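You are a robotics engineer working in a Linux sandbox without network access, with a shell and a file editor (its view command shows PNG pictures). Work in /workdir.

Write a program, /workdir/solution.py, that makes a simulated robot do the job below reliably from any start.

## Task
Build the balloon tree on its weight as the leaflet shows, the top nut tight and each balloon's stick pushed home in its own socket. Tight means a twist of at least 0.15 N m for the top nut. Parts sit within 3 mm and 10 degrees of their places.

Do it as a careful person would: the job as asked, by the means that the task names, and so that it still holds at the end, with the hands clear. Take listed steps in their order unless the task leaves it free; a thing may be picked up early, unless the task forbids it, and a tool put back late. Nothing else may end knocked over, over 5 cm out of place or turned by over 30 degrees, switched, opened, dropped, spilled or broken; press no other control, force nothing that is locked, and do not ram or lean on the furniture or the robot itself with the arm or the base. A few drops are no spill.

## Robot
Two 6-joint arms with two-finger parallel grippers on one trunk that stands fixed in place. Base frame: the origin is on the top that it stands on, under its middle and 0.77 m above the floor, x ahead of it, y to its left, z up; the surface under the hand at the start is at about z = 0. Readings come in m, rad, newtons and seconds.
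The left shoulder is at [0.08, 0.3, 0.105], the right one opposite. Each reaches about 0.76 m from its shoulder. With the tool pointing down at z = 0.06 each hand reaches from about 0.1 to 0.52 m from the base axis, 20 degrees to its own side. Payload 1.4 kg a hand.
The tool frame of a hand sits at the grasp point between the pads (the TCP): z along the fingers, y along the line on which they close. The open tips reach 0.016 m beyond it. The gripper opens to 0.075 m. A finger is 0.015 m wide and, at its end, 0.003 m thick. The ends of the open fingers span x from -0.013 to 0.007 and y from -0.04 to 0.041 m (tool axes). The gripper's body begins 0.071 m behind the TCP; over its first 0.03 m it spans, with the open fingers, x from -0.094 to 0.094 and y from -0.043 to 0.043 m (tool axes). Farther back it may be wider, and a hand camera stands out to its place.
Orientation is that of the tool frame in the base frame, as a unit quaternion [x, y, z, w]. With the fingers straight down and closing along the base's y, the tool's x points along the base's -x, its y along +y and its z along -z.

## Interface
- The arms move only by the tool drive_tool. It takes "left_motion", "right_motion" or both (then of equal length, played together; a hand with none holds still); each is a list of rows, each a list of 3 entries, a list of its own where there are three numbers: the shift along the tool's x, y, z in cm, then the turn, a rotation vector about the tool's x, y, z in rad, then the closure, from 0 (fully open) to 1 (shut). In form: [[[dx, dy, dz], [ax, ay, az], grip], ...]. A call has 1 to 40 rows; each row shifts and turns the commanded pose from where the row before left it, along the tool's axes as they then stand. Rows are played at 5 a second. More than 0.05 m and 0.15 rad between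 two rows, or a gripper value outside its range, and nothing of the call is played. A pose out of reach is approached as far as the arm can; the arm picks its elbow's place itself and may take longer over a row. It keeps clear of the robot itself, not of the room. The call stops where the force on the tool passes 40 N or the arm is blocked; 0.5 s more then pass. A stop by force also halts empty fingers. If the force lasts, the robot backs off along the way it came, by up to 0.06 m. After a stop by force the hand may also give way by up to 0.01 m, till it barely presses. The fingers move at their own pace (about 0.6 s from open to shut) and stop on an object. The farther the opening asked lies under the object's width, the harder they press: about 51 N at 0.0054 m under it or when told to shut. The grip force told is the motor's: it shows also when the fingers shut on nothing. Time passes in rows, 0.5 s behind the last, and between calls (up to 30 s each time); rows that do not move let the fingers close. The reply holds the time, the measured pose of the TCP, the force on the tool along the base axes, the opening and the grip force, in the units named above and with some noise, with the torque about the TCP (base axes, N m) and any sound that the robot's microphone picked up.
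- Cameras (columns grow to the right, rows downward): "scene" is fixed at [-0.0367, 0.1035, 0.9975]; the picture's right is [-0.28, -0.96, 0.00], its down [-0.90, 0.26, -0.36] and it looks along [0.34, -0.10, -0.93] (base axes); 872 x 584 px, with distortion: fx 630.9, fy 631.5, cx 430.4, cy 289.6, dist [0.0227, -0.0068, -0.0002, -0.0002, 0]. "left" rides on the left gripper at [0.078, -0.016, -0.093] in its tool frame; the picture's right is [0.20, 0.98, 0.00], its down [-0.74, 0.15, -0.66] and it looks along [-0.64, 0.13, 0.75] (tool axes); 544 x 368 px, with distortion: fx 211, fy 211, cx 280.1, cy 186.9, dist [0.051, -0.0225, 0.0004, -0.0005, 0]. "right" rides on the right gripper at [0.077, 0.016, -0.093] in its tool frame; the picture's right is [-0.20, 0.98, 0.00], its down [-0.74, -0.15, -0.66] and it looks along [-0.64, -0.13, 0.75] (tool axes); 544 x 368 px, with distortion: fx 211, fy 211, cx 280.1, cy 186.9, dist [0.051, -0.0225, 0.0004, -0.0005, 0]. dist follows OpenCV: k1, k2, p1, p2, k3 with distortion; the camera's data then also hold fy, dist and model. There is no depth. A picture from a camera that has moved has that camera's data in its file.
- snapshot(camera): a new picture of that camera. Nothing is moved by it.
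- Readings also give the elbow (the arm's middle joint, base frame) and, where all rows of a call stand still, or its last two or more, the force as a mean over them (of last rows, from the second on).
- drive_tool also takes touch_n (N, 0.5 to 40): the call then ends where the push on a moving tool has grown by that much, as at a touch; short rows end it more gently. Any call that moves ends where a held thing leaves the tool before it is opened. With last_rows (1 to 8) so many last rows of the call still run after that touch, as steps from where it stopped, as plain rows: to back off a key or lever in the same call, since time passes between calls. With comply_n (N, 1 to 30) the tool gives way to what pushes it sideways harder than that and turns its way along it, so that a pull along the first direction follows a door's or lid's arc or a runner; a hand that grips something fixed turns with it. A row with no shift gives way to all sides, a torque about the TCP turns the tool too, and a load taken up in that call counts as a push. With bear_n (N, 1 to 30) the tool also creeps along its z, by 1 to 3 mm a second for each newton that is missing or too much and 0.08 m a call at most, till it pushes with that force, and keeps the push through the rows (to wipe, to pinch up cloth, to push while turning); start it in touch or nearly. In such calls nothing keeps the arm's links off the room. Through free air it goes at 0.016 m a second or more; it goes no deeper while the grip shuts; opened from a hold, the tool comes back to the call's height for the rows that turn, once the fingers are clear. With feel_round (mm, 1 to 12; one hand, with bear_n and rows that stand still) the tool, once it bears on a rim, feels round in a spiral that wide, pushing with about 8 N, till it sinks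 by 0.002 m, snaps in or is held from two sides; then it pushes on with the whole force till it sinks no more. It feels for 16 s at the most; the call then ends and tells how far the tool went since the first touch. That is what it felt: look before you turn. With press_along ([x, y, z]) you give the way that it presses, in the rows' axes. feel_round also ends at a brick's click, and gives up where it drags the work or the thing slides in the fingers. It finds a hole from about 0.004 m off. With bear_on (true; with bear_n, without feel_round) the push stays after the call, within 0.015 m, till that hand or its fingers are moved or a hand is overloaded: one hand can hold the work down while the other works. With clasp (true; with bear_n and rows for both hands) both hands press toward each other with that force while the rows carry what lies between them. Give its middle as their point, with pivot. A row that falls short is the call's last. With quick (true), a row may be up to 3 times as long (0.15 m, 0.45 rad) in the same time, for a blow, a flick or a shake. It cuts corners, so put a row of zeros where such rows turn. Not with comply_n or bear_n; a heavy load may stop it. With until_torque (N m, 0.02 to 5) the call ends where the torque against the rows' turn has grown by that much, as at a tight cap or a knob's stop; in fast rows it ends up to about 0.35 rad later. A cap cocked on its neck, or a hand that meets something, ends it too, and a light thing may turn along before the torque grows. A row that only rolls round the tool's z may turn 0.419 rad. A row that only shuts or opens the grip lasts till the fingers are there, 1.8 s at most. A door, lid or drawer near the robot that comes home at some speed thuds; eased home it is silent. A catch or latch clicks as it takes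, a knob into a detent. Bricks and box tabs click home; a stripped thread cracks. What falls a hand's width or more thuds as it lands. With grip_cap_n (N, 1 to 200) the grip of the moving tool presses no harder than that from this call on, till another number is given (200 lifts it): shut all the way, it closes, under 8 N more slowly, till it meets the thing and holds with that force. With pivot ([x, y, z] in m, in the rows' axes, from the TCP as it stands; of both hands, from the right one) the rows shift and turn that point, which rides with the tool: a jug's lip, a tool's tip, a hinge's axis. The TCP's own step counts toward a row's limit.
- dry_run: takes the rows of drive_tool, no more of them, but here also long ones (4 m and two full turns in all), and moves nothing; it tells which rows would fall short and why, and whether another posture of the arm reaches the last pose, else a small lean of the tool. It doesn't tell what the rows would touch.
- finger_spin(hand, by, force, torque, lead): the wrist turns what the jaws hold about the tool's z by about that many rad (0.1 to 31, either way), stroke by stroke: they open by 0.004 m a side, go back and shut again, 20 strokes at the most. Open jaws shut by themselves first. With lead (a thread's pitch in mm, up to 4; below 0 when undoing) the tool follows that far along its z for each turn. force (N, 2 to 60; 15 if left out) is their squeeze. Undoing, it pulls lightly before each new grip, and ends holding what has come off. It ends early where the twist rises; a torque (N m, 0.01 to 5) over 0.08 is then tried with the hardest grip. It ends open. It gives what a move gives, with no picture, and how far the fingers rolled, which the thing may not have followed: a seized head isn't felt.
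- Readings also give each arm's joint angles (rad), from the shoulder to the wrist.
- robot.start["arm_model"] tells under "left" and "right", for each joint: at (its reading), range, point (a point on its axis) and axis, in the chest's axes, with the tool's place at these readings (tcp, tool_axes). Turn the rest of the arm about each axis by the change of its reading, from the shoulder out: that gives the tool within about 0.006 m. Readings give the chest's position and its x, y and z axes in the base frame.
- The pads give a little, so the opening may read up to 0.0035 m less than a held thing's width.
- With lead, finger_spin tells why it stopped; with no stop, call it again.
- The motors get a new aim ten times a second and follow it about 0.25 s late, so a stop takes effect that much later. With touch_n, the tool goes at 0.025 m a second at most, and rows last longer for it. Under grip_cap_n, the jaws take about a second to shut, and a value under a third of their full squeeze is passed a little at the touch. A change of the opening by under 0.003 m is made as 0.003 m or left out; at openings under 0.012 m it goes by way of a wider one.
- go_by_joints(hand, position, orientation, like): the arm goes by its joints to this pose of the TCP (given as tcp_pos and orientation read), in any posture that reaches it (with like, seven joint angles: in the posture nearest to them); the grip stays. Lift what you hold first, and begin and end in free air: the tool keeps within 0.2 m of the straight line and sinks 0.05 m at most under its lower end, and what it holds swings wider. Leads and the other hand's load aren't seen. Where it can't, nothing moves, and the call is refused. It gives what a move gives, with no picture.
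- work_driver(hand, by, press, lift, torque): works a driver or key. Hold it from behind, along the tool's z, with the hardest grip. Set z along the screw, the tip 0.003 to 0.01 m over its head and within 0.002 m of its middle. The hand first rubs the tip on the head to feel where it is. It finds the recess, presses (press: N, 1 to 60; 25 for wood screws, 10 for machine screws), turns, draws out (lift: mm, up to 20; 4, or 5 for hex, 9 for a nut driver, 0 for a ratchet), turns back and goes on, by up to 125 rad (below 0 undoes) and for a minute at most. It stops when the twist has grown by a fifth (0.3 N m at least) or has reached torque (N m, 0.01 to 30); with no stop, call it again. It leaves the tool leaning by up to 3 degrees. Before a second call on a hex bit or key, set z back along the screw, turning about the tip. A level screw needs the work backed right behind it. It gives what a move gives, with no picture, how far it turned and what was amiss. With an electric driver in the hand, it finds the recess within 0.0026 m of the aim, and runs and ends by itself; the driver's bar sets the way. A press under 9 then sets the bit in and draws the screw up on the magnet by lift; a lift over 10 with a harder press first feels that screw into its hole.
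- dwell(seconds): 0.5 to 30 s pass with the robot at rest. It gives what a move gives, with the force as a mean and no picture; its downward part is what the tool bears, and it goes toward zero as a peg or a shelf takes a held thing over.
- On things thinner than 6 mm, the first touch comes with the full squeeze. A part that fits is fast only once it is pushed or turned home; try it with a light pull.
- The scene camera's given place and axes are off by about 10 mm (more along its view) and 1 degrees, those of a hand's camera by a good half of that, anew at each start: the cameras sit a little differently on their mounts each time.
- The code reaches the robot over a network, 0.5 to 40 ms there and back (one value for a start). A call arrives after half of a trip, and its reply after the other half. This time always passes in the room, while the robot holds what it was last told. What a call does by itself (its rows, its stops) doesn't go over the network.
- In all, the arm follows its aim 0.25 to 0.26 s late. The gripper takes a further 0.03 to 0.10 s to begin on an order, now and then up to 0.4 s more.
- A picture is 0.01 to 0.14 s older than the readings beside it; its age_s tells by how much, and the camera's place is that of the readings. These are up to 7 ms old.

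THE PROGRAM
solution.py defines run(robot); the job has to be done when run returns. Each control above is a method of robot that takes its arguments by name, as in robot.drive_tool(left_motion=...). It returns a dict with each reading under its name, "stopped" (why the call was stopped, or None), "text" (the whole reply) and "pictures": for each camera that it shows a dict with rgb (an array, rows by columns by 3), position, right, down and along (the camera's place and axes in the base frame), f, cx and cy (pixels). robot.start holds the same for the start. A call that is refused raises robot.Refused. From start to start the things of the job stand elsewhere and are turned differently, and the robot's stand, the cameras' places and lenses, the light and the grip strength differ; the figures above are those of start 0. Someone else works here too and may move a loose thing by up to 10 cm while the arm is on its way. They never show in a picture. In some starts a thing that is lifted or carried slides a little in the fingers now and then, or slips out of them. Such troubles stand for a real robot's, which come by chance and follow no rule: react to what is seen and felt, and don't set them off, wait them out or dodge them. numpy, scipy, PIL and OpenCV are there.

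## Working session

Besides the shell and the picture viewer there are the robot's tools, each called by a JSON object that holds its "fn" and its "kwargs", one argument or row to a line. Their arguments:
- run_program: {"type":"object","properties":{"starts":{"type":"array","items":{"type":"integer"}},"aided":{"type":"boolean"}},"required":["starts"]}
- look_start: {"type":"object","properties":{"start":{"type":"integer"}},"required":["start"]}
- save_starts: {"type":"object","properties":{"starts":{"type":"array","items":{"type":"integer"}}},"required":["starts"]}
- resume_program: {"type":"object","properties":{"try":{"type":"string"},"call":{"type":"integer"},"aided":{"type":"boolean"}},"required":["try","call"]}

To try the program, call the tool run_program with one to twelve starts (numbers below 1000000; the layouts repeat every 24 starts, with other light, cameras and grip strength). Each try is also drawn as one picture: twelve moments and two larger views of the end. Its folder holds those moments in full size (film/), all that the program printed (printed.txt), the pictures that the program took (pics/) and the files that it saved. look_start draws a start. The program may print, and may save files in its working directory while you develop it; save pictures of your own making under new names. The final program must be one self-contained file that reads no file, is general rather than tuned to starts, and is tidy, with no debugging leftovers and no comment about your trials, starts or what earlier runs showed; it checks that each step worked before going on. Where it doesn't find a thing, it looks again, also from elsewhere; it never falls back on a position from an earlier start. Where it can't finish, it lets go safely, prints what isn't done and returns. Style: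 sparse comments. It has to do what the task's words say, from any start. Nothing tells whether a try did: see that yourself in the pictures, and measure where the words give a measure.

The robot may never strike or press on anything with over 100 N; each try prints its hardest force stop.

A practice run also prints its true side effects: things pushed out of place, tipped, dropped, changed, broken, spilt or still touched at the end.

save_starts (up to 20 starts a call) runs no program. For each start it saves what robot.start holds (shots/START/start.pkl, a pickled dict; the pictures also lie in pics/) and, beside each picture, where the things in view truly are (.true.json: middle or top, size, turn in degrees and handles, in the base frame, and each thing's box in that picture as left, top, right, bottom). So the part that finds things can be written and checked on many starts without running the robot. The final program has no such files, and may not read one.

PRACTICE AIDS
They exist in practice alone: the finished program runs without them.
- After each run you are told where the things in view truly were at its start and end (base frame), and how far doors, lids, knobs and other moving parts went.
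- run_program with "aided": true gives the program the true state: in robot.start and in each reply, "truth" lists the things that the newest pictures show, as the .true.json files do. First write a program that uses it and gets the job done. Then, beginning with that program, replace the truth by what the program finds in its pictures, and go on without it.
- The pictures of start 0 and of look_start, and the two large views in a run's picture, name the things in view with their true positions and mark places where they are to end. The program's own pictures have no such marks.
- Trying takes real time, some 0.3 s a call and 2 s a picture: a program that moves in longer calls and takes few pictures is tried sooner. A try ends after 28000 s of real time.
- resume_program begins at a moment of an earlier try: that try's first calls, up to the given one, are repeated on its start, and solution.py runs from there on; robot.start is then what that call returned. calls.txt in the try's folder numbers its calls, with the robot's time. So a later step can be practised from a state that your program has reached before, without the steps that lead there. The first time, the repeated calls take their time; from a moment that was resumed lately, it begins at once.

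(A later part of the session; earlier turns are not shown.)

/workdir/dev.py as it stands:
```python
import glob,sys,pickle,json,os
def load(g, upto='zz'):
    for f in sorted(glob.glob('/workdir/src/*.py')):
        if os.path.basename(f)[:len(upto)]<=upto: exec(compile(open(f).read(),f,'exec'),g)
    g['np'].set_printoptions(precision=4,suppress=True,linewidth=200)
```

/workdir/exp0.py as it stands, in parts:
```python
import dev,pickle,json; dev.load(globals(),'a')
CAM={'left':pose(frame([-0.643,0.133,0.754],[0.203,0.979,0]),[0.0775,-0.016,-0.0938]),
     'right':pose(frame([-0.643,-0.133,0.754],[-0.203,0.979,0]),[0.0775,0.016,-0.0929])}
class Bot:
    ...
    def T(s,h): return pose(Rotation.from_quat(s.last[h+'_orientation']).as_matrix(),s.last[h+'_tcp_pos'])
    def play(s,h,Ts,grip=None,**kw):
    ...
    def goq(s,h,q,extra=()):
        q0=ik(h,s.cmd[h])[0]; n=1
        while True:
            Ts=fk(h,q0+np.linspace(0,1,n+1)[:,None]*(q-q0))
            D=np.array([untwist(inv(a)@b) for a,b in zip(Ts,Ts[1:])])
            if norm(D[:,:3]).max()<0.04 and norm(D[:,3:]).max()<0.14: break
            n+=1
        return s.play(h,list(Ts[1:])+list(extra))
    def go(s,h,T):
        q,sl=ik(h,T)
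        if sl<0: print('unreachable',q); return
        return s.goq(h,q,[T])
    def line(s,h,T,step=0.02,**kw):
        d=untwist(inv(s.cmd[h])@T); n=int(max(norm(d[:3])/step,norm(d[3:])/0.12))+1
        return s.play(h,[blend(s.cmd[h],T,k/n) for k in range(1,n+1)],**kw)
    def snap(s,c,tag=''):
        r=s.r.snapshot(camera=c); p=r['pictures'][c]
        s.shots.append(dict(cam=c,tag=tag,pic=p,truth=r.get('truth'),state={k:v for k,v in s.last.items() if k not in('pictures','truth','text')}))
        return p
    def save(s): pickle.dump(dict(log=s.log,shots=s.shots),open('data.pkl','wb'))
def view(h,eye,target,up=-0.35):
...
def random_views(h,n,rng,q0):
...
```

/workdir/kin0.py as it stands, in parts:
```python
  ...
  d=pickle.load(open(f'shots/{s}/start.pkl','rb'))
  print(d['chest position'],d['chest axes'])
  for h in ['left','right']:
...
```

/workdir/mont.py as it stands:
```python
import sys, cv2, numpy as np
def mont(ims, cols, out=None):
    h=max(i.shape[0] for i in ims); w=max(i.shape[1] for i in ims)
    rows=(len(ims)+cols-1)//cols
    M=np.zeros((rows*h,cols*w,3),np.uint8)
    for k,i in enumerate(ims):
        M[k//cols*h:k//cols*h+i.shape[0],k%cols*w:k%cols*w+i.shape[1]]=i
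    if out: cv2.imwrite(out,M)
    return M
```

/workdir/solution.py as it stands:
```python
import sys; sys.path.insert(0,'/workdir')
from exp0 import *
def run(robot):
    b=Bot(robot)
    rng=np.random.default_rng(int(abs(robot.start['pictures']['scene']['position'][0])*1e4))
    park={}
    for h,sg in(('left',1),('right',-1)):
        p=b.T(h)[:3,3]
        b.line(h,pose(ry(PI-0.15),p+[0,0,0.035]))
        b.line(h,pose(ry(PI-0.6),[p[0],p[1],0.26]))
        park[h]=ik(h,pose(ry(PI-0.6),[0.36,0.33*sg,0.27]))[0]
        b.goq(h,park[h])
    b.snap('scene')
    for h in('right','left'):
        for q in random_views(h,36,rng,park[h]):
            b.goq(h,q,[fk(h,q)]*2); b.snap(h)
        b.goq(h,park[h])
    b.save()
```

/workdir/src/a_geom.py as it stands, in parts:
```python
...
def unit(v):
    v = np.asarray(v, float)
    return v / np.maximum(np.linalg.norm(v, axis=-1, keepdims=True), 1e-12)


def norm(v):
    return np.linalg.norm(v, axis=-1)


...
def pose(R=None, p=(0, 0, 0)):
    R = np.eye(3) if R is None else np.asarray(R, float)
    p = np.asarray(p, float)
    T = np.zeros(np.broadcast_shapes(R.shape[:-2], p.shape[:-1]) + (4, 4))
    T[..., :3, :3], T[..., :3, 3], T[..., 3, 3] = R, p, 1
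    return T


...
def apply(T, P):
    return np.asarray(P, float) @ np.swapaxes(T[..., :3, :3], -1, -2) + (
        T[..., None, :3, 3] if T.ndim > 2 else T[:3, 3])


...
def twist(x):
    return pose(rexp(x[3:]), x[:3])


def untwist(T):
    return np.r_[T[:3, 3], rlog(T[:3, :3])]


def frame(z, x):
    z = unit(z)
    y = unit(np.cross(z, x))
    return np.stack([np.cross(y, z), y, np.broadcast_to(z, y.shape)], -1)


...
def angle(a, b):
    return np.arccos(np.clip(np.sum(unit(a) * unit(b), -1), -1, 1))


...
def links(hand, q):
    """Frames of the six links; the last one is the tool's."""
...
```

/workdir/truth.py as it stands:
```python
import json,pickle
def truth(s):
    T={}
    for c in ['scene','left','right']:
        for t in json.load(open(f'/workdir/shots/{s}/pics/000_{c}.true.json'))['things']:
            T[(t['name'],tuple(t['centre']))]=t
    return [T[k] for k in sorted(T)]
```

{"fn": "run_program", "kwargs": {
  "starts": [13,6,18],
  "aided": true
}}

```text
start 13: the program ran to its end; ended at 177 s after 153 calls; force stops 0; side effects: none; picture: runs/006_start13/film.png
truly, at the start (base frame, m): balloon weight middle [0.362, -0.001, 0.064], turned -37.0 degrees; pegged bow middle [0.23, -0.263, 0.025], turned -90.0 degrees; spacer sleeve middle [0.22, -0.322, 0.012], turned -40.0 degrees; four-socket hub middle [0.38, -0.181, 0.032], turned -90.0 degrees; spacer sleeve middle [0.475, -0.264, 0.012], turned 161.0 degrees; two-socket hub middle [0.262, -0.163, 0.031], turned 70.0 degrees; pink heart balloon middle [0.272, 0.318, 0.073], turned -90.0 degrees; pink heart balloon middle [0.344, 0.176, 0.073], turned -90.0 degrees; teal round balloon middle [0.154, 0.299, 0.012], turned 23.0 degrees; teal round balloon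 middle [0.416, 0.209, 0.076], turned -89.0 degrees; purple heart balloon middle [0.2, 0.175, 0.073], turned -90.0 degrees; purple heart balloon middle [0.348, 0.282, 0.073], turned -93.0 degrees; gold star balloon middle [0.412, 0.3, 0.034], turned 77.0 degrees; top nut middle [0.295, -0.33, 0.013], turned -77.0 degrees; balloon block middle [0.31, 0.246, 0.011], turned -90.0 degrees; hub board middle [0.305, -0.218, 0.009], turned -90.0 degrees
truly, at the end (base frame, m): balloon weight middle [0.362, -0.001, 0.064], turned -37.0 degrees; pegged bow middle [0.23, -0.263, 0.025], turned -90.0 degrees; spacer sleeve middle [0.22, -0.322, 0.012], turned -40.0 degrees; four-socket hub middle [0.38, -0.181, 0.032], turned -90.0 degrees; spacer sleeve middle [0.475, -0.264, 0.012], turned 161.0 degrees; two-socket hub middle [0.262, -0.163, 0.031], turned 70.0 degrees; pink heart balloon middle [0.272, 0.318, 0.073], turned -90.0 degrees; pink heart balloon middle [0.344, 0.176, 0.073], turned -90.0 degrees; teal round balloon middle [0.154, 0.299, 0.012], turned 23.0 degrees; teal round balloon middle [0.416, 0.209, 0.076], turned -89.0 degrees; purple heart balloon middle [0.2, 0.175, 0.073], turned -90.0 degrees; purple heart balloon middle [0.348, 0.282, 0.073], turned -93.0 degrees; gold star balloon middle [0.412, 0.3, 0.034], turned 77.0 degrees; top nut middle [0.295, -0.33, 0.013], turned -77.0 degrees; balloon block middle [0.31, 0.246, 0.011], turned -90.0 degrees; hub board middle [0.305, -0.218, 0.009], turned -90.0 degrees

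start 6: the program ran to its end; ended at 172 s after 153 calls; force stops 0; side effects: none; picture: runs/006_start6/film.png
truly, at the start (base frame, m): balloon weight middle [0.283, -0.025, 0.064], turned 71.0 degrees; pegged bow middle [0.22, -0.327, 0.02], turned -142.0 degrees; spacer sleeve middle [0.284, -0.241, 0.03], turned 12.0 degrees; four-socket hub middle [0.377, -0.175, 0.032], turned -89.0 degrees; spacer sleeve middle [0.448, -0.032, 0.012], turned 81.0 degrees; two-socket hub middle [0.291, -0.176, 0.031], turned -89.0 degrees; pink heart balloon middle [0.265, 0.301, 0.073], turned -70.0 degrees; pink heart balloon middle [0.345, 0.163, 0.073], turned -85.0 degrees; teal round balloon middle [0.342, 0.368, 0.022], turned 167.0 degrees; teal round balloon middle [0.415, 0.201, 0.076], turned -85.0 degrees; purple heart balloon middle [0.161, 0.118, 0.012], turned 4.0 degrees; purple heart balloon middle [0.337, 0.271, 0.073], turned -85.0 degrees; gold star balloon middle [0.416, 0.307, 0.034], turned -71.0 degrees; top nut middle [0.222, -0.177, 0.035], turned -89.0 degrees; balloon block middle [0.306, 0.23, 0.011], turned -85.0 degrees; hub board middle [0.303, -0.213, 0.009], turned -89.0 degrees
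truly, at the end (base frame, m): balloon weight middle [0.283, -0.025, 0.064], turned 71.0 degrees; pegged bow middle [0.22, -0.327, 0.02], turned -142.0 degrees; spacer sleeve middle [0.284, -0.241, 0.03], turned 12.0 degrees; four-socket hub middle [0.377, -0.175, 0.032], turned -89.0 degrees; spacer sleeve middle [0.448, -0.032, 0.012], turned 81.0 degrees; two-socket hub middle [0.291, -0.176, 0.031], turned -89.0 degrees; pink heart balloon middle [0.265, 0.301, 0.073], turned -70.0 degrees; pink heart balloon middle [0.345, 0.163, 0.073], turned -85.0 degrees; teal round balloon middle [0.342, 0.368, 0.022], turned 167.0 degrees; teal round balloon middle [0.415, 0.201, 0.076], turned -85.0 degrees; purple heart balloon middle [0.161, 0.118, 0.012], turned 4.0 degrees; purple heart balloon middle [0.337, 0.271, 0.073], turned -85.0 degrees; gold star balloon middle [0.416, 0.307, 0.034], turned -71.0 degrees; top nut middle [0.222, -0.177, 0.035], turned -89.0 degrees; balloon block middle [0.306, 0.23, 0.011], turned -85.0 degrees; hub board middle [0.303, -0.213, 0.009], turned -89.0 degrees

start 18: the program ran to its end; ended at 182 s after 153 calls; force stops 0; side effects: none; picture: runs/006_start18/film.png
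truly, at the start (base frame, m): balloon weight middle [0.3, 0.014, 0.064], turned 169.0 degrees; pegged bow middle [0.23, -0.263, 0.025], turned -90.0 degrees; spacer sleeve middle [0.331, -0.326, 0.012], turned -163.0 degrees; four-socket hub middle [0.38, -0.181, 0.032], turned -90.0 degrees; spacer sleeve middle [0.429, -0.061, 0.012], turned 125.0 degrees; two-socket hub middle [0.292, -0.14, 0.031], turned -7.0 degrees; pink heart balloon middle [0.269, 0.316, 0.073], turned -90.0 degrees; pink heart balloon middle [0.342, 0.176, 0.073], turned -90.0 degrees; teal round balloon middle [0.197, 0.282, 0.076], turned -90.0 degrees; teal round balloon middle [0.517, -0.041, 0.012], turned 31.0 degrees; purple heart balloon middle [0.169, 0.139, 0.021], turned -22.0 degrees; purple heart balloon middle [0.341, 0.283, 0.073], turned -90.0 degrees; gold star balloon middle [0.417, 0.317, 0.07], turned -87.0 degrees; top nut middle [0.29, -0.212, 0.031], turned 90.0 degrees; hub board middle [0.305, -0.218, 0.009], turned -90.0 degrees; balloon block middle [0.308, 0.246, 0.011], turned -90.0 degrees
truly, at the end (base frame, m): balloon weight middle [0.3, 0.014, 0.064], turned 169.0 degrees; pegged bow middle [0.23, -0.263, 0.025], turned -90.0 degrees; spacer sleeve middle [0.331, -0.326, 0.012], turned -163.0 degrees; four-socket hub middle [0.38, -0.181, 0.032], turned -90.0 degrees; spacer sleeve middle [0.429, -0.061, 0.012], turned 125.0 degrees; two-socket hub middle [0.292, -0.14, 0.031], turned -7.0 degrees; pink heart balloon middle [0.269, 0.316, 0.073], turned -90.0 degrees; pink heart balloon middle [0.342, 0.176, 0.073], turned -90.0 degrees; teal round balloon middle [0.197, 0.282, 0.076], turned -90.0 degrees; teal round balloon middle [0.517, -0.041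, 0.012], turned 31.0 degrees; purple heart balloon middle [0.169, 0.139, 0.021], turned -22.0 degrees; purple heart balloon middle [0.341, 0.283, 0.073], turned -90.0 degrees; gold star balloon middle [0.417, 0.317, 0.07], turned -87.0 degrees; top nut middle [0.29, -0.212, 0.031], turned 90.0 degrees; balloon block middle [0.308, 0.246, 0.011], turned -90.0 degrees; hub board middle [0.305, -0.218, 0.009], turned -90.0 degrees
```

```bash
cd /workdir; ls -l --time-style=full-iso runs/*/data.pkl runs/*/solution.py
```

```text
-rw-r--r-- 1 agent agent     1511 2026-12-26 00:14:45.869844905 +0000 runs/004_start0/solution.py
-rw-r--r-- 1 agent agent  4826359 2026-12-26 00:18:53.810185363 +0000 runs/005_start13/data.pkl
-rw-r--r-- 1 agent agent     1000 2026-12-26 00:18:07.630362225 +0000 runs/005_start13/solution.py
-rw-r--r-- 1 agent agent 45078594 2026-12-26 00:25:06.502201082 +0000 runs/006_start13/data.pkl
-rw-r--r-- 1 agent agent      636 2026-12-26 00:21:37.790958154 +0000 runs/006_start13/solution.py
-rw-r--r-- 1 agent agent 45078580 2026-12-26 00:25:16.550201506 +0000 runs/006_start18/data.pkl
-rw-r--r-- 1 agent agent      636 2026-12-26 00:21:31.607398591 +0000 runs/006_start18/solution.py
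-rw-r--r-- 1 agent agent 45078580 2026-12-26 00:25:02.726200923 +0000 runs/006_start6/data.pkl
-rw-r--r-- 1 agent agent      636 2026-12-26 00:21:33.402192094 +0000 runs/006_start6/solution.py
```

```bash
cd /workdir; cat > sfm.py <<'E'
from exp0 import *
import scipy.sparse as sp
def campose(p): return pose(np.stack([unit(p['right']),unit(p['down']),unit(p['along'])],1),p['position'])
def Kof(p): return np.array([[p['f'],0,p['cx']],[0,p['fy'],p['cy']],[0,0,1]])
def orth(T):
    U,_,V=np.linalg.svd(T[:3,:3]); return pose(U@V,T[:3,3])
def feats(shots):
    sift=cv2.SIFT_create(contrastThreshold=0.012,edgeThreshold=8)
    masks={}
    for h in('left','right'):
        ims=np.array([s['pic']['rgb'] for s in shots if s['cam']==h])
        if len(ims): masks[h]=cv2.dilate((np.median(ims.max(-1),0)<95).astype(np.uint8),np.ones((15,15)))==0
    for s in shots:
        g=cv2.cvtColor(s['pic']['rgb'],cv2.COLOR_RGB2GRAY)
        m=masks.get(s['cam']); 
        if m is not None: m=m.astype(np.uint8); m[300:]=0
        k,d=sift.detectAndCompute(g,m)
        px=np.array([a.pt for a in k],np.float32)-0.25
        s['px']=px; s['des']=np.sqrt(d/d.sum(1,keepdims=True))
        s['xy']=cv2.undistortPoints(px[:,None],Kof(s['pic']),s['pic']['dist'])[:,0].astype(float)
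        s['C']=orth(campose(s['pic']))
def match(shots):
    par={}
    def find(a):
        while par.setdefault(a,a)!=a: par[a]=par[par[a]]; a=par[a]
        return a
    for i,a in enumerate(shots):
        for j,b in enumerate(shots[:i]):
            S=a['des']@b['des'].T; k=S.argmax(1); two=-np.partition(-S,1,1)[:,:2]
            ok=((1-two[:,0])<0.55*(1-two[:,1]))&(S.argmax(0)[k]==np.arange(len(k)))
            ia=np.where(ok)[0]; ib=k[ok]
            if len(ia)<15: continue
            E,m=cv2.findEssentialMat(a['xy'][ia],b['xy'][ib],np.eye(3),cv2.RANSAC,0.999,0.8/211)
            if m is None or m.sum()<15: continue
            for x,y in zip(ia[m[:,0]>0],ib[m[:,0]>0]): par[find((i,x))]=find((j,y))
    tr={}
    for a in list(par): tr.setdefault(find(a),[]).append(a)
    return [t for t in tr.values() if len(t)>=4 and len({i for i,_ in t})==len(t)]
def ba(shots,tracks):
    ci=np.array([i for t in tracks for i,_ in t]); pi=np.array([n for n,t in enumerate(tracks) for _ in t])
    xy=np.array([shots[i]['xy'][k] for t in tracks for i,k in t]); C=np.array([s['C'] for s in shots]); C0=C.copy()
    f=np.array([s['pic']['f'] for s in shots])[ci]
    d=unit((C[ci,:3,:3]@np.c_[xy,np.ones(len(xy))][...,None])[...,0]); M=np.eye(3)-d[:,:,None]*d[:,None]
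    A=np.zeros((len(tracks),3,3));B=np.zeros((len(tracks),3));np.add.at(A,pi,M);np.add.at(B,pi,(M@C[ci,:3,3:])[...,0])
    X=np.linalg.solve(A+1e-3*np.eye(3),(B+1e-3*np.array([.5,0,0]))[...,None])[...,0]
    n,m=len(C),len(X)
    for it,sc in enumerate([20]*4+[8]*4+[3]*5+[1]*5+[0.6]*10):
        P=(np.swapaxes(C[ci,:3,:3],1,2)@(X[pi]-C[ci,:3,3])[...,None])[...,0]; z=np.maximum(P[:,2],0.03)
        r=(P[:,:2]/z[:,None]-xy)*f[:,None]; w=(P[:,2]>0.03)/np.sqrt(1+(norm(r)/sc)**2)/0.4
        Jp=np.zeros((len(r),2,3));Jp[:,0,0]=Jp[:,1,1]=1/z;Jp[:,:,2]=-P[:,:2]/z[:,None]**2;Jp*=(f*w)[:,None,None]
        Jx=Jp@np.swapaxes(C[ci,:3,:3],1,2); Jc=np.concatenate([-Jp,np.cross(Jp,P[:,None])],2)
        rows=np.arange(2*len(r)).reshape(-1,2,1)
        J=sp.hstack([sp.csr_matrix((Jc.ravel(),(np.broadcast_to(rows,Jc.shape).ravel(),np.broadcast_to(6*ci[:,None,None]+np.arange(6),Jc.shape).ravel())),(2*len(r),6*n)),
                     sp.csr_matrix((Jx.ravel(),(np.broadcast_to(rows,Jx.shape).ravel(),np.broadcast_to(3*pi[:,None,None]+np.arange(3),Jx.shape).ravel())),(2*len(r),3*m))]).tocsc()
        W=np.r_[np.tile(1/np.array([.02]*3+[.08]*3)**2,n),np.ones(3*m)*100]
        e=np.r_[np.array([untwist(inv(a)@b) for a,b in zip(C0,C)]).ravel(),np.zeros(3*m)]
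        import scipy.sparse.linalg as sl
        H=(J.T@J+sp.diags(W)).tocsc()
        dx=sl.spsolve(H,-(J.T@(r*w[:,None]).ravel()+W*e))
        C=np.array([c@twist(x) for c,x in zip(C,dx[:6*n].reshape(-1,6))]); X=X+dx[6*n:].reshape(-1,3)
    good=norm(r)<1.2
    print('obs',len(r),'pts',m,'median px',np.median(norm(r)),'inl',good.mean())
    for i,s in enumerate(shots):
        s['Ct']=C[i]; s['n']=good[ci==i].sum(); s['info']=H[6*i:6*i+6,6*i:6*i+6].toarray()
    return X,np.bincount(pi,good)
if __name__=='__main__':
  for run in sys.argv[1:]:
    D=pickle.load(open(run+'/data.pkl','rb')); S=D['shots']
    feats(S); tr=match(S); X,cnt=ba(S,tr)
    for s in S: s.pop('des')
    pickle.dump(dict(shots=S,X=X,cnt=cnt,log=D['log']),open(run+'/sfm.pkl','wb'))
    print([s['n'] for s in S])
E
sed -i 's/^import dev,pickle,json;/import dev,pickle,json,sys;/' exp0.py
time python3 sfm.py runs/006_start13 runs/006_start6 runs/006_start18 | sed 's/np.int64//g'
```

```text
obs 11075 pts 1236 median px 0.31379327634516696 inl 0.8625733634311512
[(131), (174), (152), (233), (200), (165), (185), (70), (163), (89), (128), (168), (225), (133), (161), (138), (68), (54), (101), (92), (164), (176), (53), (166), (112), (81), (185), (79), (179), (71), (147), (107), (107), (177), (0), (107), (146), (159), (52), (123), (173), (140), (125), (160), (146), (106), (66), (154), (119), (160), (126), (109), (157), (138), (35), (196), (140), (116), (195), (128), (92), (87), (186), (8), (121), (158), (145), (165), (121), (169), (97), (176), (118)]
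obs 11182 pts 1220 median px 0.31455753069186465 inl 0.8604900733321409
[(183), (28), (165), (229), (161), (111), (203), (254), (177), (33), (143), (27), (39), (95), (10), (161), (157), (158), (156), (79), (88), (176), (120), (90), (148), (171), (5), (224), (117), (119), (143), (138), (112), (143), (38), (127), (189), (183), (113), (143), (151), (42), (100), (131), (104), (121), (95), (148), (174), (159), (114), (94), (124), (60), (87), (66), (187), (99), (177), (84), (107), (162), (202), (235), (241), (158), (247), (92), (86), (194), (155), (139), (131)]
obs 11176 pts 1220 median px 0.3110177624223954 inl 0.8717788117394416
[(117), (153), (127), (128), (186), (236), (103), (227), (137), (124), (79), (109), (9), (123), (289), (229), (252), (122), (89), (110), (26), (129), (55), (121), (28), (105), (46), (218), (114), (297), (14), (88), (59), (25), (292), (34), (29), (128), (130), (180), (76), (200), (82), (139), (220), (178), (181), (51), (147), (265), (162), (181), (133), (77), (183), (210), (156), (128), (67), (138), (105), (60), (135), (212), (193), (146), (64), (124), (158), (98), (139), (100), (168)]
real	6m11.814s
user	7m31.492s
sys	0m6.588s
```

```bash
cd /workdir; cat > fit1.py <<'E'
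from exp0 import *
def campose(p): return pose(np.stack([unit(p['right']),unit(p['down']),unit(p['along'])],1),p['position'])
def grav(h,q):
    # gravity torque per joint from rough masses
    def E(q):
        L=links(h,q); return 9.8*(1.0*apply(L[1],[0,0,.13])[2]+0.9*apply(L[2],[-.05,0,.12])[2]+0.45*apply(L[3],[0,0,.05])[2]+0.4*apply(L[4],[0,0,.03])[2]+0.6*apply(L[5],[-.04,0,-.08])[2])
    return np.array([(E(q+1e-5*e)-E(q))/1e-5 for e in np.eye(6)])
def load(run):
    D=pickle.load(open(run+'/sfm.pkl','rb')); S=[s for s in D['shots'] if s['cam']!='scene']
    prev={}
    for s in S:
        h=s['cam']; s['q']=np.delete(s['state'][h+'_joint angles'],2); s['g']=grav(h,s['q'])
        s['dir']=np.sign(s['q']-prev.get(h,s['q'])); prev[h]=s['q']
        s['M']=inv(fk(h,s['q']))@s['C']
    return D,[s for s in S if s['n']>40]
def fit(S,use,verbose=True):
    M={h:pose(Rotation.from_matrix([s['M'][:3,:3] for s in S if s['cam']==h]).mean().as_matrix(),np.mean([s['M'][:3,3] for s in S if s['cam']==h],0)) for h in('left','right')}
    def res(x,full=False):
        G=twist(x[:6]); out=[]
        for s in S:
            h=s['cam']; p=x[7:].reshape(2,-1)[int(h=='right')]
            q=s['q']+p[:6]+use[0]*p[12:18]*s['g']+use[1]*p[18:24]*s['dir']+use[2]*p[24:30]*np.tanh(s['g']/.05)
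            C=fk(h,q)@M[h]@twist(p[6:12]); Ct=s['Ct'].copy(); Ct[:3,3]*=1+x[6]
            out.append(untwist(inv(C)@G@Ct))
        out=np.array(out)
        if full: return out
        return np.r_[(out/([.001]*3+[.003]*3)).ravel(),x[7:]/np.tile([.05]*6+[.01]*3+[.03]*3+[.05]*18,2)]
    r=optimize.least_squares(res,np.zeros(7+60),x_scale=.01,max_nfev=8)
    o=res(r.x,True)
    print('use',use,'rms mm/mrad',o.std(0)*1e3,'gauge',r.x[:7])
    if verbose:
        for p in r.x[7:].reshape(2,-1): print('  off',p[:6],'cam',p[6:12]); print('  flex',p[12:18],'back',p[18:24],'sgn',p[24:30])
    return r.x,o
if __name__=='__main__':
  for run in sys.argv[1:]:
    D,S=load(run)
    print(run,'raw',np.array([untwist(inv(s['C'])@s['Ct']) for s in S]).std(0)*1e3)
    fit(S,(0,0,0),False); fit(S,(1,0,0),False); fit(S,(1,1,1))
E
time python3 fit1.py runs/006_start13 runs/006_start6 runs/006_start18
```

```text
runs/006_start13 raw [ 2.7598  4.8865  5.1691 34.2009 18.4574 22.0018]
use (0, 0, 0) rms mm/mrad [0.7933 0.7468 0.8992 2.6672 3.696  2.5006] gauge [-0.0101  0.0045  0.0059  0.0076  0.0387  0.0201  0.0026]
use (1, 0, 0) rms mm/mrad [0.7888 0.7349 0.8206 2.077  3.5616 2.2084] gauge [-0.0113  0.0046  0.0043  0.008   0.0418  0.0195  0.0036]
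use (1, 1, 1) rms mm/mrad [0.7703 0.712  0.6792 1.4832 2.9658 1.5344] gauge [-0.0111  0.0043  0.0047  0.0073  0.0436  0.0198  0.0031]
  off [-0.0251  0.0082 -0.0071  0.033   0.0084 -0.0029] cam [ 0.002  -0.0044  0.0082  0.008   0.0044  0.0021]
  flex [-0.     -0.0007 -0.0024 -0.0067 -0.007  -0.    ] back [-0.0028 -0.0008 -0.0006  0.0006 -0.0008 -0.0007] sgn [ 0.     -0.0082  0.0071 -0.033  -0.002  -0.0045]
  off [ 0.0241  0.0055  0.0017 -0.0016 -0.0024 -0.001 ] cam [0.0002 0.0029 0.0008 0.0027 0.0046 0.0035]
  flex [ 0.     -0.0011  0.0006 -0.0018  0.0075 -0.0004] back [-0.0022 -0.0006 -0.0001 -0.0013 -0.0011 -0.0008] sgn [-0.     -0.0055 -0.0017 -0.0008 -0.0033 -0.003 ]
runs/006_start6 raw [ 5.0755  5.1388  2.9177 17.6307 17.4014 31.2991]
use (0, 0, 0) rms mm/mrad [0.8759 0.9598 0.6346 3.8272 3.7639 3.2847] gauge [-0.0079 -0.0086  0.0051 -0.0051  0.0153  0.0307  0.    ]
use (1, 0, 0) rms mm/mrad [0.8489 1.0019 0.6349 2.8123 3.3571 2.7353] gauge [-0.0094 -0.0085  0.004  -0.0047  0.0207  0.0311 -0.0007]
use (1, 1, 1) rms mm/mrad [0.8083 0.8325 0.594  2.5444 2.0582 1.8469] gauge [-0.0084 -0.0082  0.005  -0.0041  0.0199  0.0308 -0.0024]
  off [-0.014  -0.0047 -0.0002  0.0043 -0.0245  0.0566] cam [-0.0025 -0.0016 -0.0038  0.0009  0.0193 -0.0063]
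  flex [ 0.     -0.0008 -0.001  -0.0035 -0.0189  0.0001] back [-0.0027 -0.0013 -0.0015 -0.0011 -0.0012 -0.0022] sgn [-0.      0.0047  0.0002 -0.0043 -0.0008 -0.0032]
  off [-0.0019  0.0046  0.0012 -0.0058 -0.0279 -0.0112] cam [-0.0006 -0.0073 -0.0038 -0.0031  0.0016 -0.004 ]
  flex [ 0.     -0.0005  0.0025 -0.0101  0.0044  0.0002] back [-0.0025 -0.001  -0.0013 -0.0015 -0.0032 -0.0021] sgn [-0.     -0.0046 -0.0012 -0.0016 -0.0003  0.0068]
runs/006_start18 raw [ 3.5738  2.849   3.3223 25.6296 15.7123 14.0569]
use (0, 0, 0) rms mm/mrad [0.8652 1.0338 0.7635 3.5306 3.1293 3.5001] gauge [-0.0069 -0.0078  0.0078 -0.0125  0.0296 -0.0148 -0.0019]
use (1, 0, 0) rms mm/mrad [0.8676 1.0489 0.7611 2.8058 2.9271 3.0279] gauge [-0.0082 -0.0077  0.0058 -0.012   0.0336 -0.0155 -0.0018]
use (1, 1, 1) rms mm/mrad [0.7626 0.9822 0.6811 2.6701 2.1172 2.1858] gauge [-0.008  -0.0077  0.007  -0.012   0.0346 -0.0156 -0.0028]
  off [ 0.0217  0.0044  0.0014 -0.0014 -0.0188  0.0134] cam [ 0.002   0.0019  0.0045 -0.0011  0.0053 -0.0052]
  flex [-0.     -0.0004  0.0008 -0.0008 -0.0078 -0.0003] back [-0.0026 -0.0007 -0.0011 -0.0014 -0.0007 -0.0009] sgn [ 0.     -0.0044 -0.0014  0.0014 -0.0013 -0.0037]
  off [-0.0296  0.0005 -0.0005  0.0286  0.0098 -0.0008] cam [-0.0023  0.0033  0.0066  0.0016 -0.0009  0.0028]
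  flex [ 0.     -0.0012 -0.0014 -0.0043 -0.0105 -0.0004] back [-0.0022 -0.0014 -0.0009 -0.001  -0.0022 -0.0018] sgn [-0.     -0.0005  0.0005 -0.0305  0.     -0.005 ]
real	1m2.225s
user	1m5.174s
sys	0m0.375s
```

```bash
cd /workdir
cat >> exp0.py <<'E'
def dense_hull():
    P=[[.1,y,z] for y in(-.035,.035) for z in(-.075,-.11)]
    for s in np.linspace(0,1,6):
        for sg in(1,-1):
            for x in(0.007,-.013-.07*s,-.003-.035*s):
                P+=[[x,sg*.038,.016-.087*s],[x,sg*(.042+.055*s),.016-.087*s]]
    P+=[[x,y,-.072] for x in(-.09,-.04,0.01) for y in(-.1,-.05,0,.05,.1)]+[[-.12,0,-.17],[.04,0,-.13],[.07,0,-.11]]
    return np.array(P)
DH=dense_hull()
def clearance(h,q,things):
    P=apply(fk(h,q),DH); c=np.minimum(P[...,2],0.49+0.4*P[...,2]-P[...,0]); c=np.minimum(c,np.hypot(P[...,0]-0.02,P[...,1])-0.07)
    for t in things:
        ce=np.array(t['centre']); sz=np.array(t['size'])/2
        if 'leaflet' in t['name']: continue
        if t['tilt']>8:
            c=np.minimum(c,np.maximum(norm((P-ce)[...,:2])-sz.max()*1.2,P[...,2]-ce[2]-0.025)); continue
        L=np.abs((P-ce)@rz(np.radians(t['yaw'])))
        if 'weight' in t['name']:
            c=np.minimum(c,np.maximum(norm(L[...,:2])-.01,P[...,2]-.128)); L[...,2]=np.abs(P[...,2]-.02); sz[2]=.02
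        c=np.minimum(c,(L-sz).max(-1))
    return c.min(-1)
def closeups(h,target,things,n,rng,dmax=0.13,elev=(0.3,1.5),margin=.022):
    N=6000; az=rng.uniform(-PI,PI,N); el=rng.uniform(*elev,N); d=rng.uniform(.06,dmax,N)
    v=np.c_[np.cos(az)*np.cos(el),np.sin(az)*np.cos(el),np.sin(el)]
    C=pose(frame(-v,rng.normal(size=(N,3)))@rx(-rng.uniform(0.3,.52,N))@ry(rng.uniform(-.4,.4,N)),target+v*d[:,None])
    q,sl=ik(h,C@inv(CAM[h])); ok=sl>.08; q,v,d=q[ok],v[ok],d[ok]
    ok=clearance(h,q,things)>margin; q,v,d=q[ok],v[ok],d[ok]
    out=[];vs=[]
    for k in range(n):
        if not len(q): break
        sep=np.min([angle(v,u) for u in vs],0) if vs else 0*d
        i=np.argmax(np.minimum(sep,1.0)-d*8); out.append(q[i]); vs.append(v[i])
    return out
def travel(b,h,q,things,rng):
    q0=ik(h,b.cmd[h])[0]; s=np.linspace(0,1,25)[:,None]
    ok=lambda a,c: clearance(h,a+s*(c-a),things).min()>.018
    if not ok(q0,q):
        for k in range(300):
            m=np.clip((q0+q)/2+rng.normal(size=6)*[.2,.3,.3,.3,.2,.2]+[0,-.2,-.1,0,0,0],Q_LOW+.1,Q_HIGH-.1)
            if ok(q0,m) and ok(m,q): b.goq(h,m); break
        else: return False
    b.goq(h,q,[fk(h,q)]*2); return True
E
cat > solution.py <<'E'
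import sys; sys.path.insert(0,'/workdir')
from exp0 import *
def run(robot):
    b=Bot(robot)
    rng=np.random.default_rng(int(abs(robot.start['pictures']['scene']['position'][0])*1e4))
    park={}
    for h,sg in(('left',1),('right',-1)):
        p=b.T(h)[:3,3]
        b.line(h,pose(ry(PI-0.15),p+[0,0,0.035]))
        b.line(h,pose(ry(PI-0.6),[p[0],p[1],0.26]))
        park[h]=ik(h,pose(ry(PI-0.6),[0.36,0.33*sg,0.27]))[0]
        b.goq(h,park[h])
    b.snap('scene'); things=robot.start['truth']
    for h in('right','left'):
        for q in random_views(h,10,rng,park[h]):
            b.goq(h,q,[fk(h,q)]*2); b.snap(h,'cal')
        b.goq(h,park[h])
        seen=set()
        for t in things:
            c=np.array(t['centre']); n=t['name']
            if 'b' in n.split()[-1][:2] and n.split()[-1] in('block','board') or 'leaflet' in n: continue
            if 'weight' in n:
                tg=[c+[0,0,.05],c-[0,0,.02]] if h=='right' else []
            elif (c[1]>0.03)!=(h=='left') or (n,t['tilt']>8) in seen: continue
            else: tg=[c]
            seen.add((n,t['tilt']>8))
            for g in tg:
                for q in closeups(h,g,things,4,rng,dmax=.17 if 'balloon' in n else .13,elev=(0,1.5)):
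                    if travel(b,h,q,things,rng): b.snap(h,n)
        travel(b,h,park[h],things,rng)
        b.go(h,pose(ry(PI-0.75),[0.34,0.25*(1 if h=='left' else -1),0.3]))
        for g in(0,.33,.66,1,0):
            b.play(h,[b.cmd[h]]*4,grip=g); b.snap(h,'fingers')
        b.goq(h,park[h])
    # the hands look at each other
    b.go('right',pose(rz(.5)@ry(PI-0.7),[0.33,-0.12,0.27]))
    for roll in(-1.9,-.9,0,.9,1.9):
        q=ik('right',pose(rz(.5)@ry(PI-0.7),[0.33,-0.12,0.27]))[0]; q[5]=roll; b.goq('right',q,[fk('right',q)]*2)
        tg=apply(links('right',q)[4],[0,0,.1])
        b.snap('scene','mutual')
        for eye in([0.33,0.16,0.25],[0.22,0.13,0.36]):
            if eye[2]>.3 and roll not in(0,1.9): continue
            b.go('left',view('left',np.array(eye),tg,-.35)); b.snap('left','mutual')
    b.save()
E
python3 -c "
from exp0 import *
from truth import *
t0=time.time();rng=np.random.default_rng(0)
T=truth(17)
for t in T: print(t['name'],len(closeups('left' if t['centre'][1]>.03 else 'right',np.array(t['centre']),T,4,rng,dmax=.17 if 'balloon' in t['name'] else .13,elev=(0,1.5))),end='; ')
print(time.time()-t0)
q,sl=ik('right',pose(rz(.5)@ry(PI-0.7),[0.33,-0.12,0.27]));tg=apply(links('right',q)[4],[0,0,.1]);print(q,sl,tg)
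for eye in([0.33,0.16,0.25],[0.22,0.13,0.36]): P=apply(view('left',np.array(eye),tg,-.35),DH);print(P.min(0))
print({(t['name'],tuple(t['size'])) for s in range(24) for t in truth(s)})
"
```

```text
balloon block 0; balloon weight 4; four-socket hub 4; gold star balloon 0; hub board 0; pegged bow 4; pink heart balloon 4; pink heart balloon 0; purple heart balloon 4; purple heart balloon 0; spacer sleeve 4; spacer sleeve 0; teal round balloon 4; teal round balloon 0; top nut 4; two-socket hub 0; 4.787972927093506
[ 0.6137 -0.1518  1.4835  1.1131  1.6439  0.0871] 0.42287528458321444 [ 0.3221 -0.1243  0.3491]
view [0.33 0.16 0.25] tcp [0.2898 0.0566 0.3025] z [ 0.3055 -0.9353  0.1787] slack 0.39
[0.1263 0.028  0.1923]
view [0.22 0.13 0.36] tcp [0.2505 0.0158 0.393 ] z [ 0.4598 -0.8063 -0.3722] slack 0.64
[ 0.1051 -0.0138  0.3258]
{('four-socket hub', (0.057, 0.057, 0.027)), ('hub board', (0.17, 0.23, 0.018)), ('balloon tree leaflet', (0.42, 0.193, 0.265)), ('balloon weight', (0.13, 0.14, 0.128)), ('pegged bow', (0.04, 0.038, 0.039)), ('balloon block', (0.23, 0.25, 0.022)), ('pink heart balloon', (0.079, 0.032, 0.138)), ('top nut', (0.026, 0.026, 0.034)), ('gold star balloon', (0.075, 0.032, 0.131)), ('two-socket hub', (0.075, 0.028, 0.026)), ('purple heart balloon', (0.079, 0.032, 0.138)), ('teal round balloon', (0.077, 0.032, 0.145)), ('spacer sleeve', (0.022, 0.022, 0.023))}
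```

```bash
cd /workdir; sed -i 's/\[0.22,0.13,0.36\]/[0.22,0.18,0.36]/; s/\[0.33,0.16,0.25\]/[0.33,0.17,0.25]/' solution.py
```

```text
(no output)
```

{"fn": "run_program", "kwargs": {
  "starts": [23,5,8,9],
  "aided": true
}}

```text
start 23: the program ran to its end; ended at 269 s after 199 calls; force stops 0; side effects: none; picture: runs/007_start23/film.png
truly, at the start (base frame, m): balloon weight middle [0.258, -0.026, 0.064], turned 9.0 degrees; pegged bow middle [0.316, -0.401, 0.018], turned -53.0 degrees; spacer sleeve middle [0.299, -0.287, 0.03], turned -138.0 degrees; four-socket hub middle [0.38, -0.231, 0.032], turned -90.0 degrees; spacer sleeve middle [0.414, -0.289, 0.03], turned 45.0 degrees; two-socket hub middle [0.275, -0.198, 0.03], turned 90.0 degrees; pink heart balloon middle [0.271, 0.267, 0.073], turned -90.0 degrees; pink heart balloon middle [0.343, 0.124, 0.073], turned -90.0 degrees; teal round balloon middle [0.165, 0.172, 0.034], turned 81.0 degrees; teal round balloon middle [0.417, 0.16, 0.076], turned -90.0 degrees; purple heart balloon middle [0.2, 0.123, 0.073], turned -92.0 degrees; purple heart balloon middle [0.343, 0.233, 0.073], turned -90.0 degrees; gold star balloon middle [0.42, 0.267, 0.07], turned -90.0 degrees; top nut middle [0.228, -0.383, 0.013], turned -130.0 degrees; hub board middle [0.305, -0.268, 0.009], turned -90.0 degrees; balloon block middle [0.31, 0.196, 0.011], turned -90.0 degrees
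truly, at the end (base frame, m): balloon weight middle [0.258, -0.026, 0.064], turned 9.0 degrees; pegged bow middle [0.316, -0.401, 0.018], turned -53.0 degrees; spacer sleeve middle [0.414, -0.289, 0.03], turned 45.0 degrees; two-socket hub middle [0.275, -0.198, 0.03], turned 90.0 degrees; pink heart balloon middle [0.271, 0.267, 0.073], turned -90.0 degrees; pink heart balloon middle [0.343, 0.124, 0.073], turned -90.0 degrees; teal round balloon middle [0.165, 0.172, 0.034], turned 81.0 degrees; teal round balloon middle [0.417, 0.16, 0.076], turned -90.0 degrees; purple heart balloon middle [0.2, 0.123, 0.073], turned -92.0 degrees; purple heart balloon middle [0.343, 0.233, 0.073], turned -90.0 degrees; gold star balloon middle [0.42, 0.267, 0.07], turned -90.0 degrees; top nut middle [0.228, -0.383, 0.013], turned -130.0 degrees; balloon block middle [0.31, 0.196, 0.011], turned -90.0 degrees; balloon tree leaflet middle [0.575, -0.224, 0.133], turned -90.0 degrees; hub board middle [0.305, -0.268, 0.009], turned -90.0 degrees
view [0.33 0.17 0.25] tcp [0.2888 0.0651 0.2986] z [ 0.3162 -0.9287  0.1937] slack 0.34
view [0.33 0.17 0.25] tcp [0.2888 0.0651 0.2986] z [ 0.3162 -0.9287  0.1937] slack 0.34
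view [0.33 0.17 0.25] tcp [0.2888 0.0651 0.2986] z [ 0.3162 -0.9287  0.1937] slack 0.34
view [0.22 0.18 0.36] tcp [0.2377 0.0625 0.3906] z [ 0.4668 -0.8165 -0.3397] slack 0.71
view [0.33 0.17 0.25] tcp [0.2888 0.0651 0.2986] z [ 0.3162 -0.9287  0.1937] slack 0.34
view [0.33 0.17 0.25] tcp [0.2888 0.0651 0.2986] z [ 0.3162 -0.9287  0.1937] slack 0.34
view [0.22 0.18 0.36] tcp [0.2377 0.0625 0.3906] z [ 0.4668 -0.8165 -0.3397] slack 0.71

start 5: the program ran to its end; ended at 280 s after 194 calls; force stops 1, the hardest at 40 N; side effects: none; picture: runs/007_start5/film.png
truly, at the start (base frame, m): balloon weight middle [0.338, 0.057, 0.064], turned 14.0 degrees; pegged bow middle [0.245, -0.195, 0.025], turned -89.0 degrees; spacer sleeve middle [0.237, -0.275, 0.012], turned -51.0 degrees; four-socket hub middle [0.393, -0.11, 0.032], turned -89.0 degrees; spacer sleeve middle [0.392, -0.22, 0.03], turned 57.0 degrees; two-socket hub middle [0.303, -0.145, 0.031], turned 100.0 degrees; pink heart balloon middle [0.28, 0.368, 0.073], turned -91.0 degrees; pink heart balloon middle [0.347, 0.226, 0.073], turned -81.0 degrees; teal round balloon middle [0.207, 0.333, 0.076], turned -91.0 degrees; teal round balloon middle [0.422, 0.254, 0.076], turned -91.0 degrees; purple heart balloon middle [0.176, 0.154, 0.011], turned 2.0 degrees; purple heart balloon middle [0.35, 0.33, 0.073], turned -90.0 degrees; gold star balloon middle [0.425, 0.364, 0.07], turned -91.0 degrees; top nut middle [0.238, -0.113, 0.035], turned -89.0 degrees; balloon block middle [0.316, 0.294, 0.011], turned -91.0 degrees; hub board middle [0.319, -0.148, 0.009], turned -89.0 degrees
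truly, at the end (base frame, m): balloon weight middle [0.338, 0.057, 0.064], turned 14.0 degrees; pegged bow middle [0.245, -0.195, 0.025], turned -89.0 degrees; spacer sleeve middle [0.237, -0.275, 0.012], turned -51.0 degrees; four-socket hub middle [0.393, -0.11, 0.032], turned -89.0 degrees; spacer sleeve middle [0.392, -0.22, 0.03], turned 57.0 degrees; two-socket hub middle [0.303, -0.145, 0.031], turned 100.0 degrees; pink heart balloon middle [0.28, 0.368, 0.073], turned -91.0 degrees; pink heart balloon middle [0.351, 0.22, 0.073], turned -77.0 degrees; teal round balloon middle [0.207, 0.333, 0.076], turned -91.0 degrees; teal round balloon middle [0.422, 0.254, 0.076], turned -91.0 degrees; purple heart balloon middle [0.176, 0.154, 0.011], turned 2.0 degrees; purple heart balloon middle [0.35, 0.33, 0.073], turned -90.0 degrees; gold star balloon middle [0.425, 0.364, 0.07], turned -91.0 degrees; top nut middle [0.238, -0.113, 0.035], turned -89.0 degrees; balloon tree leaflet middle [0.605, -0.091, 0.133], turned -101.0 degrees; hub board middle [0.319, -0.148, 0.009], turned -89.0 degrees
STOP stopped in row 17 (right hand): the force on the tool passed its limit at 40 N (the readings are from after the stop); the commanded pose is now the measured one
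view [0.33 0.17 0.25] tcp [0.2888 0.0651 0.2986] z [ 0.3162 -0.9287  0.1937] slack 0.34
view [0.33 0.17 0.25] tcp [0.2888 0.0651 0.2986] z [ 0.3162 -0.9287  0.1937] slack 0.34
view [0.33 0.17 0.25] tcp [0.2888 0.0651 0.2986] z [ 0.3162 -0.9287  0.1937] slack 0.34
view [0.22 0.18 0.36] tcp [0.2377 0.0625 0.3906] z [ 0.4668 -0.8165 -0.3397] slack 0.71
view [0.33 0.17 0.25] tcp [0.2888 0.0651 0.2986] z [ 0.3162 -0.9287  0.1937] slack 0.34
view [0.33 0.17 0.25] tcp [0.2888 0.0651 0.2986] z [ 0.3162 -0.9287  0.1937] slack 0.34
view [0.22 0.18 0.36] tcp [0.2377 0.0625 0.3906] z [ 0.4668 -0.8165 -0.3397] slack 0.71

start 8: the program ran to its end; ended at 240 s after 188 calls; force stops 0; side effects: none; picture: runs/007_start8/film.png
truly, at the start (base frame, m): balloon weight middle [0.247, 0.006, 0.064], turned -15.0 degrees; pegged bow middle [0.229, -0.328, 0.02], turned -70.0 degrees; spacer sleeve middle [0.226, -0.168, 0.03], turned 140.0 degrees; four-socket hub middle [0.382, -0.162, 0.032], turned -87.0 degrees; spacer sleeve middle [0.374, -0.043, 0.012], turned -32.0 degrees; two-socket hub middle [0.316, -0.276, 0.031], turned -142.0 degrees; pink heart balloon middle [0.271, 0.299, 0.073], turned -84.0 degrees; pink heart balloon middle [0.34, 0.158, 0.073], turned -90.0 degrees; teal round balloon middle [0.196, 0.264, 0.076], turned -90.0 degrees; teal round balloon middle [0.485, -0.1, 0.012], turned 1.0 degrees; purple heart balloon middle [0.196, 0.156, 0.073], turned -90.0 degrees; purple heart balloon middle [0.339, 0.266, 0.073], turned -90.0 degrees; gold star balloon middle [0.418, 0.23, 0.034], turned 17.0 degrees; top nut middle [0.229, -0.247, 0.031], turned 6.0 degrees; balloon block middle [0.306, 0.229, 0.011], turned -90.0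 degrees; hub board middle [0.309, -0.203, 0.009], turned -87.0 degrees
truly, at the end (base frame, m): balloon weight middle [0.176, 0.007, 0.064], turned -15.0 degrees; pegged bow middle [0.229, -0.328, 0.02], turned -70.0 degrees; spacer sleeve middle [0.226, -0.168, 0.03], turned 140.0 degrees; four-socket hub middle [0.382, -0.162, 0.032], turned -87.0 degrees; spacer sleeve middle [0.374, -0.043, 0.012], turned -32.0 degrees; two-socket hub middle [0.316, -0.276, 0.031], turned -142.0 degrees; pink heart balloon middle [0.271, 0.299, 0.073], turned -84.0 degrees; pink heart balloon middle [0.34, 0.158, 0.073], turned -90.0 degrees; teal round balloon middle [0.196, 0.264, 0.076], turned -90.0 degrees; teal round balloon middle [0.485, -0.1, 0.012], turned 1.0 degrees; purple heart balloon middle [0.196, 0.156, 0.073], turned -90.0 degrees; purple heart balloon middle [0.339, 0.266, 0.073], turned -90.0 degrees; gold star balloon middle [0.418, 0.23, 0.034], turned 17.0 degrees; top nut middle [0.229, -0.247, 0.031], turned 6.0 degrees; balloon block middle [0.306, 0.229, 0.011], turned -90.0 degrees; hub board middle [0.309, -0.203, 0.009], turned -87.0 degrees
view [0.33 0.17 0.25] tcp [0.2888 0.0651 0.2986] z [ 0.3162 -0.9287  0.1937] slack 0.34
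view [0.33 0.17 0.25] tcp [0.2888 0.0651 0.2986] z [ 0.3162 -0.9287  0.1937] slack 0.34
view [0.33 0.17 0.25] tcp [0.2888 0.0651 0.2986] z [ 0.3162 -0.9287  0.1937] slack 0.34
view [0.22 0.18 0.36] tcp [0.2377 0.0625 0.3906] z [ 0.4668 -0.8165 -0.3397] slack 0.71
view [0.33 0.17 0.25] tcp [0.2888 0.0651 0.2986] z [ 0.3162 -0.9287  0.1937] slack 0.34
view [0.33 0.17 0.25] tcp [0.2888 0.0651 0.2986] z [ 0.3162 -0.9287  0.1937] slack 0.34
view [0.22 0.18 0.36] tcp [0.2377 0.0625 0.3906] z [ 0.4668 -0.8165 -0.3397] slack 0.71

start 9: the program ran to its end; ended at 231 s after 197 calls; force stops 0; side effects: none; picture: runs/007_start9/film.png
truly, at the start (base frame, m): balloon weight middle [0.278, -0.084, 0.064], turned -9.0 degrees; pegged bow middle [0.23, -0.313, 0.025], turned -90.0 degrees; spacer sleeve middle [0.369, -0.294, 0.03], turned 99.0 degrees; four-socket hub middle [0.38, -0.231, 0.032], turned -90.0 degrees; spacer sleeve middle [0.442, -0.33, 0.012], turned -81.0 degrees; two-socket hub middle [0.294, -0.231, 0.031], turned -90.0 degrees; pink heart balloon middle [0.272, 0.269, 0.073], turned -91.0 degrees; pink heart balloon middle [0.348, 0.124, 0.073], turned -90.0 degrees; teal round balloon middle [0.185, 0.354, 0.012], turned 96.0 degrees; teal round balloon middle [0.446, 0.114, 0.034], turned 76.0 degrees; purple heart balloon middle [0.137, 0.057, 0.011], turned -22.0 degrees; purple heart balloon middle [0.343, 0.233, 0.073], turned -90.0 degrees; gold star balloon middle [0.41, 0.213, 0.034], turned 88.0 degrees; top nut middle [0.325, -0.313, 0.031], turned -22.0 degrees; hub board middle [0.305, -0.268, 0.009], turned -90.0 degrees; balloon block middle [0.31, 0.196, 0.011], turned -90.0 degrees
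truly, at the end (base frame, m): balloon weight middle [0.376, -0.096, 0.064], turned -8.0 degrees; pegged bow middle [0.23, -0.313, 0.025], turned -90.0 degrees; spacer sleeve middle [0.369, -0.294, 0.03], turned 99.0 degrees; four-socket hub middle [0.38, -0.231, 0.032], turned -90.0 degrees; spacer sleeve middle [0.442, -0.33, 0.012], turned -81.0 degrees; two-socket hub middle [0.294, -0.231, 0.031], turned -90.0 degrees; pink heart balloon middle [0.272, 0.269, 0.073], turned -91.0 degrees; pink heart balloon middle [0.348, 0.124, 0.073], turned -90.0 degrees; teal round balloon middle [0.185, 0.354, 0.012], turned 96.0 degrees; teal round balloon middle [0.446, 0.114, 0.034], turned 76.0 degrees; purple heart balloon middle [0.137, 0.057, 0.011], turned -22.0 degrees; purple heart balloon middle [0.343, 0.233, 0.073], turned -90.0 degrees; gold star balloon middle [0.41, 0.213, 0.034], turned 88.0 degrees; top nut middle [0.325, -0.313, 0.031], turned -22.0 degrees; balloon block middle [0.31, 0.196, 0.011], turned -90.0 degrees; wide acrylic chest top left drawer middle [0.216, 0.894, 0.082], slid to -0.0 (shut 0.0, open 0.107)
truly, parts that move: wide acrylic chest top left drawer slides from 0 (shut) to 107 (open) mm: -0 at the start, -0 to -0 on the way, -0 at the end; wide acrylic chest top right drawer slides from 0 (shut) to 107 (open) mm: -0 at the start, -0 to -0 on the way, -0 at the end
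view [0.33 0.17 0.25] tcp [0.2888 0.0651 0.2986] z [ 0.3162 -0.9287  0.1937] slack 0.34
view [0.33 0.17 0.25] tcp [0.2888 0.0651 0.2986] z [ 0.3162 -0.9287  0.1937] slack 0.34
view [0.33 0.17 0.25] tcp [0.2888 0.0651 0.2986] z [ 0.3162 -0.9287  0.1937] slack 0.34
view [0.22 0.18 0.36] tcp [0.2377 0.0625 0.3906] z [ 0.4668 -0.8165 -0.3397] slack 0.71
view [0.33 0.17 0.25] tcp [0.2888 0.0651 0.2986] z [ 0.3162 -0.9287  0.1937] slack 0.34
view [0.33 0.17 0.25] tcp [0.2888 0.0651 0.2986] z [ 0.3162 -0.9287  0.1937] slack 0.34
view [0.22 0.18 0.36] tcp [0.2377 0.0625 0.3906] z [ 0.4668 -0.8165 -0.3397] slack 0.71
```

```bash
cd /workdir; python3 -c "
from mont import *
import pickle
D=pickle.load(open('runs/007_start23/data.pkl','rb'))
S=[s for s in D['shots'] if s['tag']=='mutual' and s['cam']=='left']
mont([cv2.resize(s['pic']['rgb'][::-1,::-1,::-1][100:,100:450],None,fx=1.8,fy=1.8,interpolation=cv2.INTER_CUBIC) for s in S[:6]],3,'v/a.png')
D=pickle.load(open('runs/007_start9/data.pkl','rb'))
S=[s for s in D['shots'] if s['tag']=='mutual' and s['cam']=='scene']
mont([s['pic']['rgb'][:,:,::-1][:400,200:800] for s in S[:6]],3,'v/b.png')
"; grep -c . runs/007_start5/calls.txt; grep -v 'drive_tool$\|snapshot$' runs/007_start5/calls.txt
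```

```text
194
```

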